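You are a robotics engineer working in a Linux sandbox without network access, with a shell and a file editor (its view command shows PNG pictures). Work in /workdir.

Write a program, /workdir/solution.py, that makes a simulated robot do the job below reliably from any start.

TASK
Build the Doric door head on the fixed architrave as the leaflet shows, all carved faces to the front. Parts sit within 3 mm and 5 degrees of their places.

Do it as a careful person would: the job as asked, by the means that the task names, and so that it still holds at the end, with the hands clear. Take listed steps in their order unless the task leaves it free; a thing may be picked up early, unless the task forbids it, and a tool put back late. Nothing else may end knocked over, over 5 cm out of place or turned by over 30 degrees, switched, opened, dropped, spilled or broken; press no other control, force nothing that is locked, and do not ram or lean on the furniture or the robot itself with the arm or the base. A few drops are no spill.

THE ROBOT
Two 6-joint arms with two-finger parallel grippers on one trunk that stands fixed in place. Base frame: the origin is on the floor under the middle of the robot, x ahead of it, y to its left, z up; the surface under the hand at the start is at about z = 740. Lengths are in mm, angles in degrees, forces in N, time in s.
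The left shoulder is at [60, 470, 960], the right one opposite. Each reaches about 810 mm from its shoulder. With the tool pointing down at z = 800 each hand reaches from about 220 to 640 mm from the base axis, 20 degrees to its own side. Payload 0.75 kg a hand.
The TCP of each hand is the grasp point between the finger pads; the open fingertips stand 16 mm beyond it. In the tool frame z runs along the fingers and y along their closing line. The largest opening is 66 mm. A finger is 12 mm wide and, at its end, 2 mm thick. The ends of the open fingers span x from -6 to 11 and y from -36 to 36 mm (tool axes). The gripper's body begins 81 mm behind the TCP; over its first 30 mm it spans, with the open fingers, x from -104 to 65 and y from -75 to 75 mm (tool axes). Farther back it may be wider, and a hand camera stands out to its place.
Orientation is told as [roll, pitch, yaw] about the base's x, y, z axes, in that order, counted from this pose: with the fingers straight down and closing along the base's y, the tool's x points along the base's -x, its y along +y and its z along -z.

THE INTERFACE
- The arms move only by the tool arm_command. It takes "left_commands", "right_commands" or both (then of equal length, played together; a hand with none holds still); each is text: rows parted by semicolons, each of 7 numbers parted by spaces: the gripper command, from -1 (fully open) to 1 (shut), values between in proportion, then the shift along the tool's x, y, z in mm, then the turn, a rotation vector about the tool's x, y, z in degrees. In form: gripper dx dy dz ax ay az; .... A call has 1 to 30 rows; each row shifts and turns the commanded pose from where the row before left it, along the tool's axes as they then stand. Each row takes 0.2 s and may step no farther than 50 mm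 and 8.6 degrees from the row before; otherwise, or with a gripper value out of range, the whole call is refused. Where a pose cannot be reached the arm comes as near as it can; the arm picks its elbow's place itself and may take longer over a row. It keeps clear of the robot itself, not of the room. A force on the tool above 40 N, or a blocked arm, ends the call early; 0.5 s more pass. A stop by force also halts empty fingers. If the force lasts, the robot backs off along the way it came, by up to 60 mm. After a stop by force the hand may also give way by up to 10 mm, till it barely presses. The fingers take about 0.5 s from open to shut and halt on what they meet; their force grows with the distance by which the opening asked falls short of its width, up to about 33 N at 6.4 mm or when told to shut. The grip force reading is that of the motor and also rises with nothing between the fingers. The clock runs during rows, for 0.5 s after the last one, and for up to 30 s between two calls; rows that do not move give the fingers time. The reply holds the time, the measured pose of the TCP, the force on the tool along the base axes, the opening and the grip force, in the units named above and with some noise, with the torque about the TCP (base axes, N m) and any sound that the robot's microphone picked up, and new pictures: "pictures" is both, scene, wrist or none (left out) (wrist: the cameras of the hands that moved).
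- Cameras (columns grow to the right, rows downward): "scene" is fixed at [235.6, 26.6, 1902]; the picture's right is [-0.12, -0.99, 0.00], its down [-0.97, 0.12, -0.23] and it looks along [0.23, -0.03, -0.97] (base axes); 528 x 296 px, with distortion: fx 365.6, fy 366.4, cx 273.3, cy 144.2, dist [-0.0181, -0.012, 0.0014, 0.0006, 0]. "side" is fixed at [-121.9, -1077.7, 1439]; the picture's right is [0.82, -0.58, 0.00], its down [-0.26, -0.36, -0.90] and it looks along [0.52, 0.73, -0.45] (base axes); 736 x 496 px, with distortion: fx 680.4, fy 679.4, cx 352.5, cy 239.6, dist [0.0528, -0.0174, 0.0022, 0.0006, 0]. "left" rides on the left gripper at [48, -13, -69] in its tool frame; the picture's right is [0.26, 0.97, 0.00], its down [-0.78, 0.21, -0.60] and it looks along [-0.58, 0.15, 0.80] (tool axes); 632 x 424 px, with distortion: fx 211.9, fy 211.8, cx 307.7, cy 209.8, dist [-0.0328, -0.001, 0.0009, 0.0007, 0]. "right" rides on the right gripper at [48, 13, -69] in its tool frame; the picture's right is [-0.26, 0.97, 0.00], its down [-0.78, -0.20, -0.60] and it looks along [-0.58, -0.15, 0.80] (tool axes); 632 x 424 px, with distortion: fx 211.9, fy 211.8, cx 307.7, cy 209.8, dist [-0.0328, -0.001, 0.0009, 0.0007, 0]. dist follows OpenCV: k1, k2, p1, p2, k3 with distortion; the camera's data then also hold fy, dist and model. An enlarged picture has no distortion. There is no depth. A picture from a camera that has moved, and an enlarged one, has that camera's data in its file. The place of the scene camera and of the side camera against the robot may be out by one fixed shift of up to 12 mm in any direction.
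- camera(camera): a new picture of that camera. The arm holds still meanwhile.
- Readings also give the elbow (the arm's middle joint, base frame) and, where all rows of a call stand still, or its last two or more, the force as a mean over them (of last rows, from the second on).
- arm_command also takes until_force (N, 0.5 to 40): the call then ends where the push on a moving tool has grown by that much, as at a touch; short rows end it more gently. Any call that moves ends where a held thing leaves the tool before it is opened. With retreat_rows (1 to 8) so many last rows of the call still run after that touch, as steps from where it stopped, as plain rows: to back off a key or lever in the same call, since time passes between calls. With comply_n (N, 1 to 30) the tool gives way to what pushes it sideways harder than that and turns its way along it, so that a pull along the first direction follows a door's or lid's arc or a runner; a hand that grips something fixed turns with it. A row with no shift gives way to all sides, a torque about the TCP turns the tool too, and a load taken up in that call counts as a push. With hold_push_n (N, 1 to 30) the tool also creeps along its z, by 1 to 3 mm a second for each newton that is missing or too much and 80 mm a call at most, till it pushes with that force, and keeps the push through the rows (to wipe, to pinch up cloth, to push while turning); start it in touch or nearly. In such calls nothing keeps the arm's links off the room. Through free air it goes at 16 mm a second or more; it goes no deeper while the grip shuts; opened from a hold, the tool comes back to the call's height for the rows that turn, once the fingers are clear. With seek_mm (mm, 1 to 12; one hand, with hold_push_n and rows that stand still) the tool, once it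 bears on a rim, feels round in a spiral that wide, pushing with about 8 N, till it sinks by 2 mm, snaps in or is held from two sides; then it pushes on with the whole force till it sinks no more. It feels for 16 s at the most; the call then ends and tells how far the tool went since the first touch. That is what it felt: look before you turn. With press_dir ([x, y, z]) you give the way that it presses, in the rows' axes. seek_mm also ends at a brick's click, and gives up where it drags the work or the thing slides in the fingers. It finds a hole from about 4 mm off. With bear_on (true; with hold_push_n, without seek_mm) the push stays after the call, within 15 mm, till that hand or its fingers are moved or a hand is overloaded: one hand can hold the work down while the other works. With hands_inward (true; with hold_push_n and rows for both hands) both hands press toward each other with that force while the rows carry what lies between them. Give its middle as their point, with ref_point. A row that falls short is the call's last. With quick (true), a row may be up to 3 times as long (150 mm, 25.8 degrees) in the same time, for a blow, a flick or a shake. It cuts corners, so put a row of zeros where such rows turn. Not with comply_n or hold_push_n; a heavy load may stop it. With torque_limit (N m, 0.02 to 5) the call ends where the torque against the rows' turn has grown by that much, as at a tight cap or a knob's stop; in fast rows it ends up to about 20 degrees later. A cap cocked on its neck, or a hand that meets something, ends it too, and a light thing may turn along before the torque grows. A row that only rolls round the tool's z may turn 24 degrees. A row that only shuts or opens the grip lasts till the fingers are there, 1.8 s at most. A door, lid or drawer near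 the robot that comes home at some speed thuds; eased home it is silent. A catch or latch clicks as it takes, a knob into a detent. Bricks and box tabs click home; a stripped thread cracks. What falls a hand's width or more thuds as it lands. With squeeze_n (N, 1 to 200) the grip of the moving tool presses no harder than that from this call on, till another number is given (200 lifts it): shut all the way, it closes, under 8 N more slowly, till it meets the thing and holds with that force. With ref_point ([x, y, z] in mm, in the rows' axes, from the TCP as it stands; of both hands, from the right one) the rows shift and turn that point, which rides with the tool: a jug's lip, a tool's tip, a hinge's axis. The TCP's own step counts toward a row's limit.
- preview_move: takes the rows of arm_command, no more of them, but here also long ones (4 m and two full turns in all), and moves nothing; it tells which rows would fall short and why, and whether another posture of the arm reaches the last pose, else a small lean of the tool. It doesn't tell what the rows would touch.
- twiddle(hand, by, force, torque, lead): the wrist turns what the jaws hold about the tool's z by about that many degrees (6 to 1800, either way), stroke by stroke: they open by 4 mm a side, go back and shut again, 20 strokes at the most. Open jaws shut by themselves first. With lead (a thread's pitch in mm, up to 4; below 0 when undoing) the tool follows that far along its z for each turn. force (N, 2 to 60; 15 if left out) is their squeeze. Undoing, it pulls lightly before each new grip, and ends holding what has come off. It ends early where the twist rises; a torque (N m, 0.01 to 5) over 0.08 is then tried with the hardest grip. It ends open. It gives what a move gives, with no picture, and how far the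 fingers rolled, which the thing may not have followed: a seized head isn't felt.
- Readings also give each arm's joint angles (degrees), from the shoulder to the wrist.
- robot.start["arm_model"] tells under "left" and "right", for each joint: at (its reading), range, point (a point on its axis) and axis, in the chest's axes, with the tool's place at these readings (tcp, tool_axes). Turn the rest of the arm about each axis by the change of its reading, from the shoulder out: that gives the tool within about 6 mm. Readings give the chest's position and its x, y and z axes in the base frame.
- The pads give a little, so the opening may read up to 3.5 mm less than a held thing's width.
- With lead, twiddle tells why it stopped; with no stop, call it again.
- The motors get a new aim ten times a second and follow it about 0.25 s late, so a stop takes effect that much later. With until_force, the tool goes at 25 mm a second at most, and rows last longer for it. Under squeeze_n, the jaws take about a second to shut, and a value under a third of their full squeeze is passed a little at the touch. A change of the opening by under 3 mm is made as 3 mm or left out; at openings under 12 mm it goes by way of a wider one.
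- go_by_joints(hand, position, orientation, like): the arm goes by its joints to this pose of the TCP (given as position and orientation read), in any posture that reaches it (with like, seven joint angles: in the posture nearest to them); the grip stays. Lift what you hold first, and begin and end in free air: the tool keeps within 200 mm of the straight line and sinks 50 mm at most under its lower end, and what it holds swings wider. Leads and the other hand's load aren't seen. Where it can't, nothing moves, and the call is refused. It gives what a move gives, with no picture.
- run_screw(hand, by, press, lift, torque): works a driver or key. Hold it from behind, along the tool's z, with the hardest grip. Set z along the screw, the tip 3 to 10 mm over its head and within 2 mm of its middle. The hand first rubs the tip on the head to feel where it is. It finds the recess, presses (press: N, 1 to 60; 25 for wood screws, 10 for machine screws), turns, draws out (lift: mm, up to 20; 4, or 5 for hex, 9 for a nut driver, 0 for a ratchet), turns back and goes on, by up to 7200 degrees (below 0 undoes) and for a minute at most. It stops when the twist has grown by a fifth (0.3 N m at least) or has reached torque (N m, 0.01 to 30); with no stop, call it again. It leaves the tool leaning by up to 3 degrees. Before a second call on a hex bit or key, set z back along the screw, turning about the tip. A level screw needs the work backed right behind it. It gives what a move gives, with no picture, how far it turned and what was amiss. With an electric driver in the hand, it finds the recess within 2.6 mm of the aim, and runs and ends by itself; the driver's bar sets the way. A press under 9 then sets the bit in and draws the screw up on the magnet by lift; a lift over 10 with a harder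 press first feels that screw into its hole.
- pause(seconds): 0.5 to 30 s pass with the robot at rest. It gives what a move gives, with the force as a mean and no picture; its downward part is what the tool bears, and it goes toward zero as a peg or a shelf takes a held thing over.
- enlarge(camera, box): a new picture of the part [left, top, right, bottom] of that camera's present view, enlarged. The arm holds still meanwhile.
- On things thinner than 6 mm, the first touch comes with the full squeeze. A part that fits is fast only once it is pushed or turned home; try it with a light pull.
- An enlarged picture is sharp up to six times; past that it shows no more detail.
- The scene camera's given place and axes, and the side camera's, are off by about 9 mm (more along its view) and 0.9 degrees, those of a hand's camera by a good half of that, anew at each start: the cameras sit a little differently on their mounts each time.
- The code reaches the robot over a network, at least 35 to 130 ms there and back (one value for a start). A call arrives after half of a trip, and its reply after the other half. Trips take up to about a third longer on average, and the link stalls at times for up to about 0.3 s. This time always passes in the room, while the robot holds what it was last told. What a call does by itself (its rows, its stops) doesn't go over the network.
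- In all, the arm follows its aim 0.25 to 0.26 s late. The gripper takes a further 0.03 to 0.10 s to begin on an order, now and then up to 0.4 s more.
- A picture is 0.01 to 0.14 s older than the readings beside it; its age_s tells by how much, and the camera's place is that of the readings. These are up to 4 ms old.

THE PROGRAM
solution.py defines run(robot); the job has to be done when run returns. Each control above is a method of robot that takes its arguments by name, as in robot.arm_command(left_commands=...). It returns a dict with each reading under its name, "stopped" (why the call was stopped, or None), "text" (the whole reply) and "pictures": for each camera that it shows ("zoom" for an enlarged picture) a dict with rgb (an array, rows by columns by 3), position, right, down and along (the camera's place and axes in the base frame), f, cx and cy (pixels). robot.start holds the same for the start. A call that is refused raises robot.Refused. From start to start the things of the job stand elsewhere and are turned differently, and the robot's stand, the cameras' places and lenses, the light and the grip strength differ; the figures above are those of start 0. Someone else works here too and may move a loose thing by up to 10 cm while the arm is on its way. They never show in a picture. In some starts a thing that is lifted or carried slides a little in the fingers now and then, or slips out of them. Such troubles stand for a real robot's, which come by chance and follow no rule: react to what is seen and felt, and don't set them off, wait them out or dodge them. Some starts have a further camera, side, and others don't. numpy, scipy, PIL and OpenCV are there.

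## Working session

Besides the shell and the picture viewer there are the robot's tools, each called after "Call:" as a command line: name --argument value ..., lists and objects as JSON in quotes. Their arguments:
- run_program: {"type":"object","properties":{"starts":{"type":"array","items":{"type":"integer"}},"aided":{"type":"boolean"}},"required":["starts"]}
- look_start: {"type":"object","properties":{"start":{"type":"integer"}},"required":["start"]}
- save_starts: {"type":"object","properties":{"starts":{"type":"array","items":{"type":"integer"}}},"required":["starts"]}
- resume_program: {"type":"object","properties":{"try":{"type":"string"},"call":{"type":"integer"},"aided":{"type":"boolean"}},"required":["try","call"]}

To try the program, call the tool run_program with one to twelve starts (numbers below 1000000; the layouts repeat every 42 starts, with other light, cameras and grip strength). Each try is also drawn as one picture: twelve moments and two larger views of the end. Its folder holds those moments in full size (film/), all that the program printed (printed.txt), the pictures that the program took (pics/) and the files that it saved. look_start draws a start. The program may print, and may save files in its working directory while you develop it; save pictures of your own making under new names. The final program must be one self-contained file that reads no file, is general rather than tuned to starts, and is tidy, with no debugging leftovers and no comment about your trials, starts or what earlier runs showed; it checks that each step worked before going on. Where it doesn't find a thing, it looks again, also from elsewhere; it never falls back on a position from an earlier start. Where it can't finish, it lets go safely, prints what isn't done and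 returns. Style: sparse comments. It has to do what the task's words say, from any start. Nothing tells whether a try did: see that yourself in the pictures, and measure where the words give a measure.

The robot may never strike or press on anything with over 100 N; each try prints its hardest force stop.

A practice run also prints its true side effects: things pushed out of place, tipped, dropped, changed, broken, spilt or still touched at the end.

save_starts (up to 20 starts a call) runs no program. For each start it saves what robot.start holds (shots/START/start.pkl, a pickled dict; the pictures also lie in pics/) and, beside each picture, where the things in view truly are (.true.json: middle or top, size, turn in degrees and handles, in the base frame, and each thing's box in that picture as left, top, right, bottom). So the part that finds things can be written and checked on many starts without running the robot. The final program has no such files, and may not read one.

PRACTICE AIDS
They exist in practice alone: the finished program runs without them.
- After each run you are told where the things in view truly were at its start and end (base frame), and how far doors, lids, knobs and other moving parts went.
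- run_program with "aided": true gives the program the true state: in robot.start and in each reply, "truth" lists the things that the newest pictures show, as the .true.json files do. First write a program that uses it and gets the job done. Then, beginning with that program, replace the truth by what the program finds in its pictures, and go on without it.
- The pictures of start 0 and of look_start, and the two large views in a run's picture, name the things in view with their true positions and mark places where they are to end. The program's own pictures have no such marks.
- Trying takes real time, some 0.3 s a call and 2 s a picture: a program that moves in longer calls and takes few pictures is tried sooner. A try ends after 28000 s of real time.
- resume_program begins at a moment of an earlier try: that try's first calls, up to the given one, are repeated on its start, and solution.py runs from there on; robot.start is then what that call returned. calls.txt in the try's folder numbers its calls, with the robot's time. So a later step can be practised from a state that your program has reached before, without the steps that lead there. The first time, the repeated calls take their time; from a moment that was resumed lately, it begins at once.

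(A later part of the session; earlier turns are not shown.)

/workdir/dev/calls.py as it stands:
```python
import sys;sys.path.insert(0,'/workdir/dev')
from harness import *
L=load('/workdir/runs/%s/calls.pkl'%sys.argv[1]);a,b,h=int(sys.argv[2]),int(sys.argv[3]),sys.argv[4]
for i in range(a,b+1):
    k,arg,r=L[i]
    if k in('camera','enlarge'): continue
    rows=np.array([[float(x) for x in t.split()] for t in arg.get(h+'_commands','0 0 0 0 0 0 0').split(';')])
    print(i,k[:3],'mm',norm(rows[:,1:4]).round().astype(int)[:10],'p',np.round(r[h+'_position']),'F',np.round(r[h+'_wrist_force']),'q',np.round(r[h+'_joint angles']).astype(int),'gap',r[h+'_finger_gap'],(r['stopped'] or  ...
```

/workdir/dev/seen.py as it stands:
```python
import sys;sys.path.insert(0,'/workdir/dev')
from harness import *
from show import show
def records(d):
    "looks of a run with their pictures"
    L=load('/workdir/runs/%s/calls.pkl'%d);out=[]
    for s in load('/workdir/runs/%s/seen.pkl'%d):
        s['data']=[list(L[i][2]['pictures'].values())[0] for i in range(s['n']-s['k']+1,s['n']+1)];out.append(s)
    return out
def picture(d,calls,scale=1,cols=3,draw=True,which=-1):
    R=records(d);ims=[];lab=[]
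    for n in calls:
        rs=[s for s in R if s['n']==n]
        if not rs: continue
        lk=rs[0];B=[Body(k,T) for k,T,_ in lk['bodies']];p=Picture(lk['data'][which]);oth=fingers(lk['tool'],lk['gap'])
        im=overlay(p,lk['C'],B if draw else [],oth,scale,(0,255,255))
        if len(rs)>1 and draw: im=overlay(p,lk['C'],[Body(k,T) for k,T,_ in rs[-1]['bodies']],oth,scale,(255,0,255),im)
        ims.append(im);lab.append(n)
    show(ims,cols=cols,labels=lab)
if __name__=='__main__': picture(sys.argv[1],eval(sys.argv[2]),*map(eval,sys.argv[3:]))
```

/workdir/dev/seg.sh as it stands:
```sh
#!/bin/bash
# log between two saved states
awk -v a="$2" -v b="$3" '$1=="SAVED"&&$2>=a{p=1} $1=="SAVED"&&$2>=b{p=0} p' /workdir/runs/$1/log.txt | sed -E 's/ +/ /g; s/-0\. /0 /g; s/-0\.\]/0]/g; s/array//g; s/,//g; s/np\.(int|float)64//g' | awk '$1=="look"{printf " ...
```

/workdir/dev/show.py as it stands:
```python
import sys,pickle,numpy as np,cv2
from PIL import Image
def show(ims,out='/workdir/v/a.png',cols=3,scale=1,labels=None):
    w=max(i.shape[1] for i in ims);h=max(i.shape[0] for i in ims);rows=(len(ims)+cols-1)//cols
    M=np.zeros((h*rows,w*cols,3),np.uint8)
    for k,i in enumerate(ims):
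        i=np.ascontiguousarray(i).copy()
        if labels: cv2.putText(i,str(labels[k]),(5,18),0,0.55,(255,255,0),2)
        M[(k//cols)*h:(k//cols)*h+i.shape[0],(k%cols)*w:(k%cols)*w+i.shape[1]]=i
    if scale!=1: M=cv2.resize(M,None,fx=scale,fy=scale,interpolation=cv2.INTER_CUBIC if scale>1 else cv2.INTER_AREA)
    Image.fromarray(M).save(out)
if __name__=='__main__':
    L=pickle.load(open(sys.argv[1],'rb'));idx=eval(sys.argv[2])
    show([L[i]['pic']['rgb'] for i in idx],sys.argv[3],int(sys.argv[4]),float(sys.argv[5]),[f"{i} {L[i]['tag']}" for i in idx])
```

```bash
cd /workdir && cat src/job.py
```

```text
from handling import *
from scipy.optimize import linear_sum_assignment


# ---------------------------------------------------------------- the job

class Job(Hands):
    REGRASP, PATIENCE = 7.0, 24

    def costs_at(self, body, T, obstacles, lift=40, grasps=None, taking=False):
        return np.array([(grasps or GRASPS[body.kind]).costs(arm, body.moved(T), obstacles, lift, taking=taking) for arm in self.both])

    def start_costs(self, body):
        return self.costs_at(body, body.T, self.obstacles(self.both, body), taking=True)

    def seat_costs(self, body, index):
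        seat, obstacles = self.seat_pose(body.kind, index), self.obstacles(self.both, body)
        costs = [self.costs_at(body, raised(seat, stop), obstacles, ENTRY[body.kind] + 12 - stop) + stop / (25 if stop > 6 else 3)
                 for stop in STOPS.get(body.kind, (0,))]
        return np.min(costs, 0) + GRASPS[body.kind].blindness(body.shape)

    def stands(self, body, rests, obstacles):
        """Poses in which a part could be put down on a free spot of the table."""
        grid, spots = lattice(range(275, 451, 25), range(-325, 326, 25), [TABLE_Z]), []
        room = obstacles.clearance(grid[:, None], 85) - np.abs(grid[:, 1]) / 20
        last_seen = [T[:3, 3] for kind, T in self.lost.items() if len(self.parts(kind)) < COUNTS[kind]]
        for i in np.argsort(-room):
            if room[i] > 25 and all(norm(grid[i] - spot) > 110 for spot in spots + last_seen):
                spots.append(grid[i])
        for R, spot, yaw in product(rests, spots, range(0, 360, 30)):
            T = laid(body.shape, rz(yaw) @ R, spot)
            if obstacles.clearance(apply(T, body.shape.P[::40])) > 22:
                yield T

    def stages(self, body, obstacles):
        """Free places for a board in front of the work and in line with it."""
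        for x, y in product(range(255, 440, 15), range(-90, 91, 45)):
            T = laid(body.shape, self.frame.T[:3, :3], vec(x, self.frame.T[1, 3] + y, TABLE_Z))
            if obstacles.clearance(apply(T, body.shape.P[::20])) > 10:
                yield T

    def detour(self, body, start, finish):
        """The cheapest first grasp and stand from which the part can be seated after one or two regrasps."""
        obstacles = self.obstacles(self.both, body)
        poses, costs = [], []
        for rests in (RESTS[:1], RESTS[1:]):
            more = list(self.stands(body, rests, obstacles))
            poses, costs = poses + more, costs + [self.costs_at(body, T, obstacles) for T in more]
            table, onward = np.array(costs), finish
            for _ in range(2):
                by_stand = table + (table + onward).min((1, 2), keepdims=True) + self.REGRASP
                onward = by_stand.min(0)
                if np.isfinite((start + onward).min()):
                    side, g = np.unravel_index((start + onward).argmin(), start.shape)
                    return (start + onward).min(), side, g, poses[by_stand[:, side, g].argmin()]
        return np.inf, None, None, None

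    def advance(self, kind):
        """Seats one more part of a kind, or brings it nearer to that."""
        loose = [b for b in self.loose(kind) if b.perched] or self.loose(kind)
        for body in loose:
            index = self.entered(body)
            if index is not None and self.reseated[kind, index] % 3 and self.press(body, index):
                return self.check_seat(body, index)
        seats = self.free_seats(kind)
        starts, ends = [self.start_costs(b) for b in loose], [self.seat_costs(loose[0], i) for i in seats]
        direct = np.array([[(start + end).min() for end in ends] for start in starts])
        staged = np.add.outer(*([min(c.min(), 50) for c in costs] for costs in (starts, ends))) + self.REGRASP + 5
        best = np.minimum(direct, staged)
        i, j = min(zip(*linear_sum_assignment(best)), key=lambda p: best[p] - ends[p[1]].min())
        body, stand = loose[i], None
        side, g = np.unravel_index((starts[i] + ends[j]).argmin(), ends[j].shape)
        if direct[i, j] > staged[i, j] - 3:
            cost, *choice = self.detour(body, starts[i], ends[j])
            if cost < direct[i, j]:
                side, g, stand = choice
            elif np.isinf(direct[i, j]):
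                if self.clear_round([body], 80) or self.shove(body):
                    return
                raise Setback('no grasp is found for a %s' % kind)
        note('PLAN', kind, seats[j], direct[i, j], staged[i, j], starts[i][side, g], ends[j][side, g], stand is not None)  #D
        self.move(body, GRASPS[kind], {self.both[side]: g}, stand, seats[j])

    def move_off(self, body, wanted, gap=0):
        """Puts a small part down elsewhere, `gap` mm clear of the wanted places; False if it can't be."""
        obstacles, start = self.obstacles(self.both, body).plus(wanted), self.start_costs(body)
        if np.isinf(start.min()):
            return False
        plans = [(start + self.costs_at(body, T, obstacles) + sum(apart(T, body.T)) / 50 + 2 * (T[0, 3] < 330), T)
                 for T in self.stands(body, [body.lie], obstacles) if Obstacles(wanted).clearance(T[None, :3, 3], 200) > gap + 30]
        costs, stand = min(plans, key=lambda p: p[0].min(), default=(start + np.inf, None))
        if np.isinf(costs.min()):
            return False
        side, g = np.unravel_index(costs.argmin(), costs.shape)
        self.move(body, GRASPS[body.kind], {self.both[side]: g}, stand)
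        return True

    def clear_round(self, wanted, gap):
        """Moves off the nearest of the small parts that lie within `gap` mm of the wanted places; False if there is none."""
        room = Obstacles(wanted)
        gaps = {b: room.clearance(apply(b.T, b.shape.corners), 200) for b in self.loose(*SMALL) if b not in wanted}
        return any(gaps[b] < gap and self.move_off(b, wanted, gap) for b in sorted(gaps, key=gaps.get))

    def shove(self, body):
        """Pushes a part that can't be grasped to a freer place; False if it can't be."""
        obstacles, P, plans = self.obstacles(self.both, body), apply(body.T, body.shape.P[::9]), []
        for heading in range(0, 360, 20):
            way, poses = rz(heading)[:, 1], shoves(body, heading)
            costs = self.costs_at(body, body.T, obstacles, 40, poses)
            for by in range(20, 180, 20):
                T, room = at(*way * by) @ body.T, obstacles.clearance(P + way * by, 60)
                costs = np.maximum(costs, self.costs_at(body, T, obstacles, 40, poses))
                if np.isinf(costs.min()) or room < min(obstacles.clearance(P) - 2, 3):
                    break
                if by % 40 == 0:
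                    then = min(self.costs_at(body, T, obstacles, taking=True).min(), 15) - room / 15
                    side, g = np.unravel_index(costs.argmin(), costs.shape)
                    cost = costs.min() + then + by / 50 + abs(T[0, 3] - 400) / 50
                    plans.append((cost, self.both[side], body.T @ poses.T[g], way * (by + 10)))
        if not plans:
            return False
        cost, arm, start, shift = min(plans, key=lambda p: p[0])
        note('SHOVE', body.kind, body.middle, cost, arm.name, start[:3, 3], start[:3, 2], shift)  #D
        arm.opening = 0
        self.travel(arm, lifted(arm, start, self.overlap(body, start) + 25))
        self.look(arm, skip=body)
        self.glide({arm: start}, 8)
        if self.settle({arm: start}, (3, 3, 2), 2) < 3:
            self.glide({arm: at(*shift) @ start}, 6, learn=0)
        self.take_stock()
        return True

    def make_room(self):
        """Moves a part off that would be hard to take beside the grown work; False if there is none."""
        standing = [b for b in self.bodies if b not in self.loose(*COUNTS)]
        for kinds in (('triglyph', 'panel'), ('band', 'dentil')):
            built = [Body(k, self.seat_pose(k, i, True)) for k in kinds for i in range(COUNTS[k])]
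            for body in self.loose(kinds[1]):
                now, later = (self.costs_at(body, body.T, Obstacles(standing + more), taking=True).min() for more in ([], built))
                if later > max(4, now + 1.5):
                    hindered = self.start_costs(body).min() > min(later - 1, now + 3)
                    if hindered and self.clear_round([body], 80) or self.move_off(body, built):
                        return True
        return False

    def drag(self, body, cost):
        """Draws a board along the table by its end to where it costs less to take; False if it can't be."""
        ends, obstacles = BOARDS[body.kind], self.obstacles(self.both, body)
        start, plans = self.costs_at(body, body.T, obstacles, 40, ends), []
        for way in (-1, 1):
            for by in range(20, 260, 20):
                T = body.T @ at(way * by)
                if obstacles.clearance(apply(T, body.shape.P[::5])) < min(obstacles.clearance(apply(body.T, body.shape.P[::5])) - 2, 6):
                    break
                then = self.costs_at(body, T, obstacles).min()
                if then < cost - 2 and by > 50:
                    plans.append((start + self.costs_at(body, T, obstacles, 40, ends) + 2 * then + by / 100, way * by))
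        costs, by = min(plans, key=lambda p: p[0].min(), default=(start + np.inf, 0))
        if np.isinf(costs.min()):
            return False
        side, g = np.unravel_index(costs.argmin(), costs.shape)
        arm, R = self.both[side], body.T[:3, :3]
        note('DRAG', body.kind, by)  #D
        if self.pick(body, ends, {arm: g}):
            self.glide({arm: at(*(R[:, 0] * by + 2 * UP)) @ arm.tool()}, 8, learn=0)
            self.leave([arm], R)
        return True

    def advance_board(self, kind):
        """Seats a board with both hands, or lays it down with one where both can take it."""
        body, ends = self.parts(kind)[0], BOARDS[kind]
        obstacles, seat = self.obstacles(self.both, body), self.seat_pose(kind)
        finish = self.costs_at(body, seat, obstacles, ENTRY[kind] + 16, ends)
        costs = finish + self.costs_at(body, body.T, obstacles, 40, ends)
        note('PLAN', kind, costs.min(1), finish.min(1))  #D
        if (costs.min(1) < finish.min(1) + 8).all():
            return self.move(body, ends, dict(zip(self.both, costs.argmin(1))), seat=0)
        start, plans = self.costs_at(body, body.T, obstacles), []
        lane = [body, body.moved(body.T @ at(-220 * np.sign(body.T[0, 0])))]
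        if start.min() > 5 and (self.drag(body, start.min()) or self.clear_round(lane, 12)):
            return
        for T in self.stages(body, obstacles):
            one = start + self.costs_at(body, T, obstacles)
            two = (finish + self.costs_at(body, T, obstacles, 40, ends)).min(1).sum()
            tight = 30 / obstacles.clearance(apply(T, body.shape.P[::20])) + abs(T[1, 3] - seat[1, 3]) / 100
            plans.append((one.min() + two + tight, *np.unravel_index(one.argmin(), one.shape), T))
        cost, side, g, stand = min(plans, key=lambda p: p[0], default=(np.inf, 0, 0, 0))
        if np.isfinite(cost):
            self.move(body, GRASPS[kind], {self.both[side]: g}, stand)
        elif not self.clear_round([body, body.moved(at(270 - seat[0, 3], 0, TABLE_Z - seat[2, 3]) @ seat)], 25):
            raise Setback('no grasp is found for the %s' % kind)

    def move(self, body, grasps, chosen, stand=None, seat=None):
        arms = list(chosen)
        try:
            if not self.pick(body, grasps, chosen):
                return
            self.lift_clear(arms)
            self.check_holds(arms)
            if stand is not None:
                return self.put_down(arms, stand)
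            self.carry(arms, raised(self.seat_pose(body.kind, seat), ENTRY[body.kind] + 13))
            self.insert(arms, seat)
        except Setback:
            for g in chosen.values():
                grasps.distrust(g)
            raise

    def set_aside(self, arms):
        """Puts what the hands hold down on a free spot, unless it has gone into a seat."""
        body = arms[0].held
        if self.entered(body) is not None:
            body.doubtful = True
            return self.let_go(arms)
        for arm in arms:
            arm.bias = np.zeros(6)
        self.lift_clear(arms)
        for arm in arms:
            self.check_hold(arm)
        obstacles, grasps = self.obstacles(arms), [held_as(arm) for arm in arms]
        stands = list(self.stands(body, [body.lie], obstacles))
        if body.kind in BOARDS:
            stands += list(self.stages(body, obstacles))
        for drop in (0, 8, 20):
            costs = [sum(g.costs(arm, body.moved(raised(T, drop)), obstacles, 30, 0)[0] for arm, g in zip(arms, grasps))
                     + apart(T, body.T)[1] / 30 + apart(T, body.T)[0] / 200 for T in stands]
            if np.isfinite(costs).any():
                return self.put_down(arms, stands[np.argmin(costs)])
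        raise Setback('there is no place for the %s' % body.kind)

    def clear_hands(self):
        for arm in self.both:
            if arm.held and arm.gap < 12:
                body, arm.held = arm.held, None
                if not any(other.held for other in self.both):
                    self.remove(body)
                self.withdraw(arm)
        holders = [arm for arm in self.both if arm.held]
        if holders:
            self.set_aside(holders)
        for arm in self.both:
            if not arm.parked:
                self.withdraw(arm)
        for arm in self.both:
            if not arm.parked:
                self.park(arm)

    def take_stock(self):
        self.clear_hands()
        self.survey()

    def audit(self, kind):
        """Looks over the seated parts of a kind from the front before they are covered."""
        for arm in self.both:
            parts = [b for b in self.parts(kind) if arm.side * (b.middle[1] - self.frame.T[1, 3] - 5) > 0]
            middles = np.array([b.middle for b in parts])
            self.watch(arm, middles.mean(0))
            self.look(arm, np.vstack([middles + (0, s * 50, s * 50) for s in (-1, 1)]))
            for b in [b for b in parts if self.miss(b, b.seat) > self.tolerance(kind, b.seat)]:
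                self.confirm(b, b.seat, [arm])
        self.audited.add(kind)

    def look_over(self, spot, rank=0, skip=None):
        """Looks down at a spot with the nearer hand or else the other; False if neither has a view."""
        for arm in sorted(self.both, key=lambda arm: -arm.side * spot[1]):
            views = self.views(arm, spot, 50)
            if views:
                arm.opening = arm.OPEN
                self.travel(arm, views[7 * rank % len(views)])
                self.look(arm, skip=skip)
                return True
        return False

    def check_seat(self, body, index):
        nearer = self.both[int(body.middle[1] < self.frame.T[1, 3])]
        self.confirm(body, index, self.both if body.kind in BOARDS else [nearer])

    def adopt(self, body):
        """Takes note of a stray part, which may have fallen into a seat."""
        self.add(body)
        index = self.entered(body)
        if index is not None:
            self.check_seat(body, index)

    def examine(self, body):
        """Takes a close look at a part that has come to lie somewhere new, for it may lean or lie on something."""
        body.doubtful, flat = False, body.T
        index = self.entered(body) if body.seat is None else body.seat
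        if index is not None:
            return self.check_seat(body, index)
        line = np.linspace(body.middle, self.eye, 100)[:25]
        near = Obstacles([b for b in self.bodies if b is not body]).clearance(line[:, None]) < 20
        spot = line[np.flatnonzero(near).max(initial=0)]
        for rank in range(3):
            body.T = flat
            if not self.look_over(spot, rank, body):
                return
            fit = self.inspect(body, LYING)
            if fit.score > 0.4 and fit.support > 10:
                return
            if body.kind in BOARDS:
                leans = [laid(body.shape, flat[:3, :3] @ ry(a) @ rx(b), np.r_[body.middle[:2], TABLE_Z])
                         for a, b in product(range(-24, 25, 2), range(-40, 41, 10))]
                return self.inspect(body, spread(4, 3), self.likeliest(body, leans, spread(6, 5)))
            self.bodies.remove(body)
            found = self.locate(body.kind)
            if found:
                return self.adopt(found)
            self.bodies.append(body)
            if fit.score > 0.3 and fit.support > 10:
                return
        self.bodies.remove(body)

    def search(self, kind):
        """Looks for a missing part with the hands' cameras: along the work first, then over the table."""
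        top = max(apply(b.T, b.shape.corners)[:, 2].max() for b in self.bodies if b is self.frame or b.seat is not None)
        spots = [apply(self.frame.T, vec(x, y, z)) for y, z in ((0, top - TABLE_Z), (-50, 20)) for x in (-120, 120)]
        spots += [vec(x, y, TABLE_Z) for x, y in ((280, -150), (280, 150), *product((420, 680), (-380, 380)))]
        self.searches += 1
        for spot in spots if kind not in BOARDS else ():
            body = self.look_over(spot, self.searches - 1) and self.locate(kind)
            if body:
                self.searches = 0
                return self.adopt(body)
        raise Setback('a %s is missing' % kind)

    def undone(self):
        return {kind: n - sum(b.seat is not None for b in self.parts(kind)) for kind, n in COUNTS.items()}

    def step(self):
        """Does the next thing that is to be done."""
        kind = next(k for k, n in self.undone().items() if n)
        for body in self.bodies:
            if body.doubtful:
                return self.examine(body)
        for body in self.parts('panel'):
            if body.seat is not None and {body.seat, body.seat + 1} & set(self.free_seats('triglyph')):
                body.seat = None
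        covered = dict(band='panel', corona='dentil').get(kind)
        if covered and covered not in self.audited:
            return self.audit(covered)
        if not self.all_in_place():
            raise Setback('a part has been moved')
        for other, count in COUNTS.items():
            needed = other == kind and not self.loose(kind)
            if len(self.parts(other)) < count and (needed or not self.searches):
                return self.search(other)
        for body in self.loose(*SMALL):
            if body.perched and body.kind != kind and (self.move_off(body, []) or self.shove(body)):
                return
        if kind in BOARDS:
            self.advance_board(kind)
        elif kind == 'dentil' or not self.make_room():
            self.advance(kind)

    def prepare(self):
        for arm in self.both:
            self.park(arm)
        if not self.frame:
            self.first_survey()
        for arm in self.both:
            if not arm.calibrated:
                self.calibrate(arm)

    def work(self):
        """Goes on until all is seated, or until many steps in a row have seated nothing."""
        fewest, idle, trouble = sum(COUNTS.values()), 0, False
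        while fewest and idle < self.PATIENCE:
            try:
                if not all(arm.calibrated for arm in self.both):
                    self.prepare()
                elif trouble:
                    self.take_stock()
                trouble = False
                keep('state', self)  #D
                self.step()
            except (Setback, ValueError, self.robot.Refused) as setback:
                keep('setback', setback)  #D
                print('Setback:', setback)
                trouble = True
            left = sum(self.undone().values())
            fewest, idle = min(left, fewest), idle + 1 if left >= fewest else 0

    def finish(self):
        """Takes the hands clear and tells what is left to do."""
        for _ in range(3):
            try:
                self.clear_hands()
                break
            except (Setback, ValueError, self.robot.Refused) as setback:
                print('Setback:', setback)
        left = ', '.join('%d x %s' % (n, kind) for kind, n in self.undone().items() if n)
        print('Not seated: ' + left if left else 'The door head is built.')


def run(robot):
    job = Job(robot)
    job.work()
    job.finish()
```

```bash
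cd /workdir && cat src/handling.py
```

```text
from world import *


# ---------------------------------------------------------------- moving, picking and placing

def own_spots(arms):
    """The point of a part's underside that each hand steers and checks."""
    return {arm: vec(-160 * arm.side * (len(arms) > 1), 0, 0) for arm in arms}


class Hands(World):
    def load_points(self, arm):
        points = hand_points(max(arm.gap, arm.opening))
        if not arm.held:
            return points
        return np.vstack([points, apply(arm.hold, arm.held.shape.P[::len(arm.held.shape.P) // 250])])

    def travel(self, arm, goal, team=()):
        for other in self.both:
            if other is not arm and other not in team and not other.parked:
                self.park(other)
        self.take_aim(arm)
        obstacles, points, end = self.obstacles([arm, *team]), self.load_points(arm), arm.joints(goal)
        plain, wide = [arm.q, end], [arm.q, np.r_[-40 * arm.side, 5, 90, 0, 70, (arm.q[5] + end[5]) / 2], end]
        for margin, stations in ((1, plain), (0.7, plain), (0.7, wide), (0.35, plain), (0.35, wide)):
            legs = [route(arm, a, b, obstacles, points, margin) for a, b in zip(stations, stations[1:])]
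            if all(legs):
                arm.parked = False
                return self.follow({arm: sum(legs, [])}, 2)
        raise Setback('there is no way for the %s hand' % arm.name)

    def park(self, arm):
        self.travel(arm, arm.tool(vec(-90 * arm.side, -20, 135, 0, 65, 0)), team=self.both)
        arm.parked = True

    def rise(self, arms, by):
        n = int(by / min(10, *(stride(arm, arm.q[2]) for arm in arms))) + 1
        self.follow({arm: [arm.joints(lifted(arm, arm.tool(), by * (i + 1) / n)) for i in range(n)] for arm in arms}, 2)

    def withdraw(self, arm):
        arm.bias = np.zeros(6)
        self.grip({arm: max(arm.opening, arm.gap + 8)})
        self.rise([arm], 60)

    def calibrate(self, arm):
        """Looks at the architrave from the postures that are still the least certain."""
        marks = apply(self.frame.T, self.frame.shape.P[::100])
        lens = Picture(self.robot.start['pictures'][arm.name])
        views = []
        for (x, y), (lean, tilt), roll in product(((440, 230), (520, 150), (400, 80), (470, 330)),
                                                  ((0, 5), (0, 40), (-45, 35), (45, 35)), range(0, 360, 40)):
            heading = np.arctan2(y * arm.side - arm.chain.shoulder[1], x - arm.chain.shoulder[0]) / RAD
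            T = pose(rz(heading + lean) @ ry(-tilt) @ rz(roll - lean) @ DOWN, (x, y * arm.side, 915))
            q, Q = arm.joints(T), apply(inv(T @ arm.lens), marks)
            in_view = (lens.inside(lens.project(Q), 40) & (Q[:, 2] > 50)).mean()
            if arm.chain.allows(q, -12) and apply(T, PALM)[:, 2].min() > 880 and in_view > 0.45:
                views.append(q)
        good = 0
        for _ in range(12):
            doubts = [np.linalg.slogdet(arm.expect(q)[1])[1] for q in views]
            q = views.pop(int(np.argmax(doubts) if good else np.argmin([norm(v[3:] - (0, 70, 0)) for v in views])))
            self.travel(arm, arm.tool(q))
            good += self.look(arm)
            if good == 6:
                arm.calibrated = True
                note('calib', arm.x[:18])  #D
                return
        raise Setback('the %s hand cannot find its bearings' % arm.name)

    def views(self, arm, spot, slant):
        """Tool poses from which the hand's camera sees a spot over the fingers, those first that dip by about the slant."""
        obstacles, views = self.obstacles([arm]), []
        for heading, dip, distance in product(range(-100, 101, 20), (5, 15, 25, 35, 50, 70), (170, 230)):
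            R = rz(heading) @ ry(dip - 78) @ DOWN
            T = pose(R, spot - distance * (rz(heading) @ ry(dip))[:, 0] - R @ arm.lens[:3, 3])
            P = apply(T, hand_points(arm.OPEN))
            if arm.chain.allows(arm.joints(T), -8) and min(obstacles.clearance(P), P[:, 2].min() - TABLE_Z) > 25:
                hidden = cast(self.bodies, apply(T, arm.lens[:3, 3]), (rz(heading) @ ry(dip)).T[:1])[0][0] < distance - 45
                views.append((abs(heading) / 2 + abs(dip - slant) + distance / 6 + 200 * hidden, T))
        return [T for _, T in sorted(views, key=lambda v: v[0])]

    def watch(self, arm, spot, rank=0):
        views = self.views(arm, spot, 0)
        if not views:
            raise Setback('the %s hand has no view' % arm.name)
        self.travel(arm, views[7 * rank % len(views)])

    def lose(self, body, why):
        self.remove(body)
        raise Setback(why % body.kind)

    def overlap(self, body, tool):
        """How far the fingers reach below the top of a body."""
        near = apply(body.T, body.shape.P[::7])
        near = near[norm(near - tool[:3, 3]) < 70]
        return near[:, 2].max(initial=TABLE_Z) - apply(tool, FINGER)[:, 2].min()

    def pick(self, body, grasps, chosen):
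        """Takes a part by a grasp for each hand; False if a close look shows it turned otherwise than planned for."""
        arms, goals, planned = list(chosen), {}, body.T
        note('PICK', body.kind, body.middle, [(a.name[0], g, grasps.width[g], apply(grasps.T[g], PAD), (body.T @ grasps.taking[g])[:3, 2]) for a, g in chosen.items()])  #D
        flat = np.abs(body.T[2, :3]).max() > 0.999 and not body.perched
        for arm, g in chosen.items():
            goal = body.T @ grasps.taking[g]
            arm.opening = grasps.opening[g]
            self.travel(arm, lifted(arm, goal, max(self.overlap(body, goal) + 20, 40)), team=list(goals))
            self.look(arm, skip=body)
            if self.inspect(body, spread((4, 4, 0.5), (0.4, 0.4, 4)) if flat else spread(4, 6)).score < 0.27:
                self.lose(body, 'the %s is not where it was')
            if apart(planned, body.T)[1] > 12:
                return False
            goals[arm] = body.T @ grasps.taking[g]
        play = min(grasps.opening[g] - grasps.width[g] for g in chosen.values()) / 2
        slack = (2, min(0.35 * play, 1.5), 1.8)
        if play < 4.5:
            above = {arm: raised(T, self.overlap(body, T) + 5) for arm, T in goals.items()}
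            self.glide(above)
            self.settle(above, (3, slack[1], 3), 1.0)
        self.glide(goals, 8)
        if self.settle(goals, slack, 1.2, tries=3) > 3:
            raise Setback('the hand does not get to the %s' % body.kind)
        tools = {arm: arm.tool() for arm in arms}
        self.grip({arm: 0 for arm in arms})
        note('  gaps', [a.gap for a in arms])  #D
        if any(not -5 < arm.gap - grasps.width[g] < 4 for arm, g in chosen.items()):
            self.grip({arm: grasps.opening[g] for arm, g in chosen.items()})
            raise Setback('the %s was missed' % body.kind)
        for arm, g in chosen.items():
            miss = inv(tools[arm]) @ goals[arm]
            arm.held, arm.release = body, grasps.opening[g]
            arm.hold = arm.taken = pose(ry(rotvec(miss[:3, :3])[1]), miss[:3, 3] * (1, 0, 1)) @ inv(grasps.T[g])
        body.seat = None
        return True

    def lift_clear(self, arms):
        body, obstacles = arms[0].held, self.obstacles(arms)
        P = apply(body.T, body.shape.P[::9])
        by = next((h for h in range(30, 90, 10) if obstacles.clearance(P + (h - 8) * UP) > 4), 90)
        self.rise(arms, by + 15 * (body.kind in BOARDS))

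    def check_hold(self, arm, focus=None):
        """Looks, and measures anew how the part sits in the fingers; False if that stays in doubt."""
        self.look(arm, focus)
        body, R, pad = arm.held, np.kron(np.eye(2), arm.tool()[:3, :3]), apply(arm.tool(), PAD)
        # the few edges of a dentil are easily mistaken for one another, so it is sought near to how it was taken
        tiny = body.kind == 'dentil'
        held = body.T = arm.tool() @ (arm.taken if tiny else arm.hold)
        lever = np.eye(6)
        lever[:3, 3:] = np.cross(np.eye(3), body.middle - pad).T * RAD
        cov = lever @ R @ spread((2.5, 0.6, 2.5), (1.5, 4, 1.5)) @ R.T @ lever.T
        fit = self.inspect(body, cov / 6 if tiny else cov)
        if fit.score < (0.29 if tiny else 0.42):
            near, body.T = body.T, held
            down = unit(-arm.tool()[2, :3] * (1, 0, 1))
            slides = [nudge(held, R @ np.r_[ry(90) @ down * across + down * along, 0, turn, 0], pad) for along, across, turn in
                      product(range(-5, min(int(body.shape.hi[2] / 2), 30) + 1, 5), range(-10, 11, 5), range(-36, 37, 9))]
            slid = self.inspect(body, cov, self.likeliest(body, slides, 3 * cov))
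            if slid.score > max(fit.score, 0.3) and slid.support > 1.4 * max(fit.support, 5):
                arm.taken = inv(arm.tool()) @ body.T
            else:
                body.T = near
                if fit.score < 0.23:
                    return False
        arm.hold = inv(arm.tool()) @ body.T
        mm, deg = apart(held, body.T)
        return not tiny or (mm < 6 and deg < 10)

    def check_holds(self, arms, focus=None):
        for arm in arms:
            if not self.check_hold(arm, focus and focus[arm]):
                raise Setback('the %s does not sit well in the hand' % arm.held.kind)
        along = (inv(arms[0].tool() @ arms[0].hold) @ arms[-1].tool() @ arms[-1].hold)[0, 3] / 2
        for arm, shift in zip(arms, (along, -along)):
            arm.hold = arm.hold @ at(shift)

    def draw_in(self, arm):
        """Brings a small part low over the table to the near side of the work."""
        far = arm.held.middle[0] - self.frame.middle[0] + 70
        if far > 30 and arm.held.kind not in BOARDS and arm.held.middle[2] < TABLE_Z + 100:
            for aside in (0, 50, 100):
                end = arm.joints(at(-far, aside * arm.side) @ arm.tool())
                path = arm.chain.allows(end) and route(arm, arm.q, end, self.obstacles([arm]), self.load_points(arm), 1, BOWS[:3])
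                if path:
                    return self.follow({arm: path})

    def carry(self, arms, T):
        if len(arms) == 1:
            self.draw_in(arms[0])
            return self.travel(arms[0], lifted(arms[0], T @ inv(arms[0].hold), 4))
        paths = shared_route(arms, raised(T, 4), self.obstacles(arms))
        if not paths:
            raise Setback('there is no way for the %s' % arms[0].held.kind)
        self.follow(paths, 2)

    def let_go(self, arms):
        body = arms[0].held
        for arm in arms:
            arm.held, arm.bias, arm.heading = None, np.zeros(6), np.zeros(6)
        self.send({arm: [arm.q + arm.sag(arm.q)] for arm in arms}, 0)
        self.grip({arm: arm.release for arm in arms})
        self.rise(arms, max(max(self.overlap(body, arm.tool()) for arm in arms), 0) + 14)

    def put_down(self, arms, T):
        body = arms[0].held
        note('PUT', body.kind, T[:3, 3], rotvec(T[:3, :3]))  #D
        self.carry(arms, raised(T, 22))
        for arm in arms:
            self.check_hold(arm)
        tips = min(apply(T @ inv(arm.hold), hand_points(arm.gap))[:, 2].min() for arm in arms)
        for height, step in ((6, 12), (-3, 3)):
            self.glide({arm: raised(T, height + max(TABLE_Z + 2 - tips, 0)) @ inv(arm.hold) for arm in arms}, step)
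        self.leave(arms, T[:3, :3])

    def leave(self, arms, R):
        body = arms[0].held
        T = laid(body.shape, R, np.r_[body.middle[:2], TABLE_Z])
        self.let_go(arms)
        body.T = T
        self.look(arms[0], skip=body)
        if self.inspect(body, spread((4, 4, 0.5), (0.4, 0.4, 4))).score < 0.27:
            self.lose(body, 'the %s did not stay where it was put')

    def insert(self, arms, index):
        """Lowers the held part into its seat as far as the fingers have room, and lets go."""
        body = arms[0].held
        entry = ENTRY[body.kind]
        spots = own_spots(arms)

        def goals(height):
            return {arm: self.seat_pose(body.kind, index) @ at(0, AIM_Y.get(body.kind, 0), height) @ inv(arm.hold) for arm in arms}

        def points():
            return {arm: apply(arm.hold, spots[arm]) for arm in arms}

        def errors():
            return {arm: offset(T, arm.tool(), apply(arm.tool(), points()[arm])) for arm, T in goals(0).items()}

        def measure():
            over = raised(self.seat_pose(body.kind, index), entry - 12)
            feet = {arm: body.shape.P[(body.shape.P[:, 2] < 23) & (np.abs(body.shape.P[:, 0] - spots[arm][0]) < 70)] for arm in arms}
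            self.check_holds(arms, {arm: np.vstack([apply(arm.tool() @ arm.hold, P), apply(over, P)]) for arm, P in feet.items()})

        def feel():
            """Presses lightly and steers while the part bears on the rim."""
            for push in (None, 1, 1, 1.5, 1.5, 1.5, 0):
                paths = {}
                for arm, e in errors().items():
                    note('   feel', arm.name[0], e + (0, 0, entry, 0, 0, 0))  #D
                    if -e[2] > entry - 2.5:
                        e[:3] = *(e[:2] * (1 if push is None else 1.5)), e[2] + entry - 4 if push is None else -push
                        change = arm.correction(e, apply(arm.tool(), points()[arm]), np.diag(1 / vec(0.2, 0.2, 0.6, 0.5, 0.5, 0.5)))
                        paths[arm] = [arm.q + change / 2, arm.q + change]
                if not paths or push == 0:
                    return not paths
                self.follow(paths)

        def rub(radius):
            ring = [at(*(rz(45 * k)[:2, 0] * radius * min(k, 16 - k, 3) / 3), -1) for k in range(1, 17)]
            self.follow({arm: [arm.joints(D @ arm.tool()) for D in ring] for arm in arms}, learn=0)
            note('   rub', [e + (0, 0, entry, 0, 0, 0) for e in errors().values()])  #D
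            return all(-e[2] < entry - 2.5 for e in errors().values())

        def is_in():
            if body.kind == 'dentil':
                # too little of it shows in its slot, so the depth that the hand gets to has to tell
                self.glide(goals(entry - 12), 4, learn=0)
                note('   in', [e + (0, 0, entry, 0, 0, 0) for e in errors().values()])  #D
                return all(-e[2] < entry - 4.5 for e in errors().values())
            measure()
            note('   in', [e + (0, 0, entry, 0, 0, 0) for e in errors().values()])  #D
            reach = 33 * RAD * (body.kind == 'panel')
            return all(norm(e[:2]) < 4 and reach * abs(e[3]) - e[2] < entry - 1 and norm(e[3:]) < 5 for e in errors().values())

        def lowest():
            seat, obstacles = self.seat_pose(body.kind, index), self.obstacles(arms)
            for stop in STOPS.get(body.kind, (0,)):
                low, least = body.moved(raised(seat, stop or 3)), 1.1 if body.kind == 'panel' else -0.5
                if all(np.isfinite(held_as(arm).costs(arm, low, obstacles, entry + 5 - stop, least)[0]) for arm in arms):
                    return stop
            raise Setback('the %s cannot be seated as it is held' % body.kind)

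        def lower(stop):
            """False if the part goes astray on the way, or nothing bears it where its seat should."""
            if entry - stop > 30:
                self.glide(goals(entry - 12), 4, learn=0)
                if not is_in():
                    return False
            for extra in (3, 6, 10, 14):
                self.glide(goals(stop - extra + 3 * (stop > 0)), 5, learn=0)
                note('   down', list(errors().values()))  #D
                if all(-e[2] < stop + (3 if stop else 1.2) for e in errors().values()):
                    break
                if extra > 3:
                    rub(1.5)
            hidden = body.kind in ('panel', 'dentil')
            return (hidden or is_in()) and all(e[2] < 4.5 for e in errors().values())

        measure()
        for attempt in range(5):
            stop = lowest()
            note('INSERT', body.kind, index, stop)  #D
            self.glide(goals(entry + 5), 6)
            free = np.isfinite(self.settle(goals(entry + 5), (1, 1, 3), 1.0, np.eye(3), points(), 2))
            measure()
            free = free and np.isfinite(self.settle(goals(entry + 4), (0.5, 0.5, 2.5), 0.7, np.eye(3), points(), 3))
            if free and (feel() or rub(2 + 0.5 * attempt)) and is_in() and lower(stop):
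                break
            for arm in arms:
                arm.bias = np.zeros(6)
            self.rise(arms, max(entry + 7 + e[2] for e in errors().values()) if free else 12)
            measure()
        else:
            raise Setback('the %s does not go in' % body.kind)
        self.let_go(arms)
        misses = []
        for arm in arms:
            self.look(arm, skip=body)
            misses.append(self.miss(body, index, spots[arm]))
        if max(misses) > 1:
            self.confirm(body, index, arms)
        body.seat = index

    def press(self, body, index):
        """Pushes a part that sticks on the way into its seat home with the shut fingers; False if they have no room."""
        seat, poses = self.seat_pose(body.kind, index), PRESSES[body.kind]
        obstacles, low = self.obstacles(self.both, body), body.moved(seat)
        height = max(body.T[2, 3] - seat[2, 3], 0)
        costs = np.array([poses.costs(arm, low, obstacles, height + 20) for arm in self.both])
        if np.isinf(costs.min()):
            return False
        side, g = np.unravel_index(costs.argmin(), costs.shape)
        arm, end = self.both[side], seat @ poses.T[g]
        note('PRESS', body.kind, index, height, arm.name, costs.min(), end[:3, 2])  #D
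        arm.opening = 0
        self.travel(arm, raised(end, height + 20))
        self.look(arm, skip=body)
        self.glide({arm: raised(end, height + 3)}, 6)
        if self.settle({arm: raised(end, height + 3)}, (1.2, 1.2, 2.5), 2, np.eye(3)) < 3:
            self.glide({arm: raised(end, -14)}, 4, learn=0)
            note('   pressed', offset(end, arm.tool(), apply(arm.tool(), PAD)))  #D
        arm.bias = np.zeros(6)
        self.rise([arm], height + 25)
        return True

    def tolerance(self, kind, index):
        return 1 + 0.12 * min(self.reseated[kind, index], 2)

    def confirm(self, body, index, arms):
        """Looks from the front whether a part sits in its seat; if it doesn't, it counts as loose."""
        body.seat = None
        for rank in range(2):
            misses = []
            for arm, spot in own_spots(arms).items():
                target = apply(self.seat_pose(body.kind, index), spot + body.shape.middle)
                self.watch(arm, target, rank)
                self.look(arm, target + lattice((0,), (-60, 60), (-50, 70)), body)
                misses.append(self.miss(body, index, spot))
            if max(misses) < self.tolerance(body.kind, index):
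                body.seat = index
                return
        if np.isinf(min(misses)):
            self.lose(body, 'the %s is not seen in its seat')
        self.reseated[body.kind, index] += 1
        raise Setback('the %s is not seated' % body.kind)
```

```bash
cd /workdir && bash dev/seg.sh 057_start153 225 272 | cut -c1-260
```

```text
SAVED 236 t 385.3 real 244.51 cpu 41.14
PLAN panel 1 8.64 18.14 2.33 6.31 False
PICK panel [ 604.2 -429.1 772.5] [('r' (237) (33.0) ([ 8.  0.6 42. ]) ([ 0.  0.8 -0.6]))]
L1.2/0.47 #239  refit panel 0.6 194 [ 0.8 -0.5 0.1 -0.1 0.1 -0.4]
 settle r [ 1.6 -0.8 0.2 -0.2 0. 0.1] 1.09
 settle r [ 1.3 -0.7 0.3 -0.1 0. 0.1] 0.88
 gaps [32.4]
L0.71/0.54 #244  refit panel 0.59 201 [ 0.4 0 -0.1 -0.1 -0.5 -0.4]
L1.17/0.38 #248  refit panel 0.11 197 [ 0.1 -0.4 -0.7 0. -0.9 1.3]
 refit panel 0.35 257 [ 0.6 -18.1 -15.3 -22.5 -6.5 1. ]
 refit panel 0.44 667 [-0.6 -0.2 0.3 1.3 0. 1.2]
INSERT panel 1 44
 settle r [ 3.3 -0.8 0.6 0.6 0.2 0.6] 3.27
 settle r [ 3.5 -2.3 2.1 0.4 -0.1 0.1] 3.54
 settle r [ 3.7 -1.6 1.5 0. -0.4 0.1] 3.7
L1.13/0.34 #253  refit panel 0.15 276 [-0.5 0.9 -1.3 2.6 1.5 2.6]
 refit panel 0.49 323 [ -1. -12.8 -5.7 -27.2 3.2 3.4]
 refit panel 0.53 681 [ 0. 0 -0.1 -0.3 -0.1 -0.2]
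 settle r [ 6.3 25.9 2.1 27.7 -3.3 -2.5] 51.89
 settle r [-25.2 33.4 4.5 12.3 -3.8 1.9] 66.86
L1.02/0.45 #257  refit panel 0.39 272 [-1.2 -2.8 -0.1 -2.8 1.7 -0.3]
 refit panel 0.39 640 [0 0 0.1 0. 0 0 ]
 refit panel 0.44 273 [-0.9 -2.1 1.2 -4.2 2.2 -0.3]
 refit panel 0.47 633 [-0.1 -0.1 0. 0.3 -0.2 0. ]
SETBACK 257 the panel cannot be seated as it is held
L0.56/0.45 #259  refit panel 0.47 276 [ 0.1 0. -0.1 0.1 0 0 ]
SETBACK 259 there is no place for the panel
L0.54/0.42 #261  refit panel 0.45 274 [ 0. 0. -0.1 -0.1 0. 0 ]
SETBACK 261 there is no place for the panel
L0.53/0.47 #263  refit panel 0.44 275 [0 0 0.1 0.1 0 0. ]
SETBACK 263 there is no place for the panel
L0.54/0.46 #265  refit panel 0.44 274 [ 0. 0. 0 0 0. 0]
SETBACK 265 there is no place for the panel
L0.54/0.4 #267  refit panel 0.42 275 [0 0 0 0 0. 0]
 refit panel 0.42 274 [0 0 0 0 0. 0]
SETBACK 267 there is no place for the panel
L0.55/0.46 #269  refit panel 0.43 275 [0. 0. 0. 0. 0. 0.]
SETBACK 269 there is no place for the panel
L0.55/0.43 #271  refit panel 0.42 277 [ 0. 0 0 0 0 0]
 refit panel 0.42 278 [ 0. 0 0 0. 0 -0.1]
SETBACK 271 there is no place for the panel
DONE stopped
SAVED 271 t 438.1 real 282.81 cpu 53.1
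```

```bash
cd /workdir && python dev/seen.py 057_start153 "[239,244,248,253,257,259]" 1 2 && python dev/calls.py 057_start153 236 259 right | cut -c1-220
```

```text
238 arm mm [12 14 16 20 23 21 21 21 21 21] p [ 623. -460.  847.] F [1. 0. 1.] q [ -14   60    0   46   48   89 -114] gap 45.4 
240 arm mm [7 7 7 7 7 7 5 7 0] p [ 618. -458.  789.] F [-8.  2.  3.] q [ -14   65    0   48   48   85 -119] gap 45.4 
241 arm mm [1 0] p [ 619. -458.  789.] F [-11.   2.   3.] q [ -14   65    0   48   48   85 -119] gap 45.4 
242 arm mm [0 0 0] p [ 619. -459.  789.] F [-11.   2.   3.] q [ -14   65    0   48   48   85 -118] gap 32.4 
243 arm mm [21  7  7  7  0  0] p [ 619. -459.  816.] F [14. -4. -6.] q [ -14   62    0   48   48   87 -116] gap 32.4 
245 arm mm [ 5  7  8 10 12 15 18 18 14 11] p [ 503. -459.  820.] F [ 8. -2. -4.] q [ -18   40    0   92   50   74 -136] gap 27.5 
246 arm mm [12 19 22 30 34 41 37 33 29 26] p [562. -19. 934.] F [-10.  -2.   5.] q [ 30  60   0  29  46  70 -74] gap 27.3 
249 arm mm [14  4 21  4  0] p [569. -23. 929.] F [-3.  4.  7.] q [ 27  58   0  45  74  63 -92] gap 27.5 
250 arm mm [6 0] p [569. -22. 927.] F [-5.  1.  5.] q [ 27  59   0  44  74  63 -92] gap 27.3 
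251 arm mm [4 0] p [570. -23. 928.] F [-11.  -1.   4.] q [ 26  59   0  44  75  64 -92] gap 27.3 
254 arm mm [3 5 8 0] p [602. -47. 930.] F [7. 3. 3.] q [  23   64    0   45   94   65 -105] gap 27.3 
255 arm mm [22  6  0  0] p [602. -47. 933.] F [ 9.  4. -6.] q [  23   63    0   44   93   65 -103] gap 27.3 
258 arm mm [ 2  7 12  7  0  0] p [604. -47. 955.] F [ 4.  2. -6.] q [  23   61    0   44   91   65 -100] gap 27.3 
```

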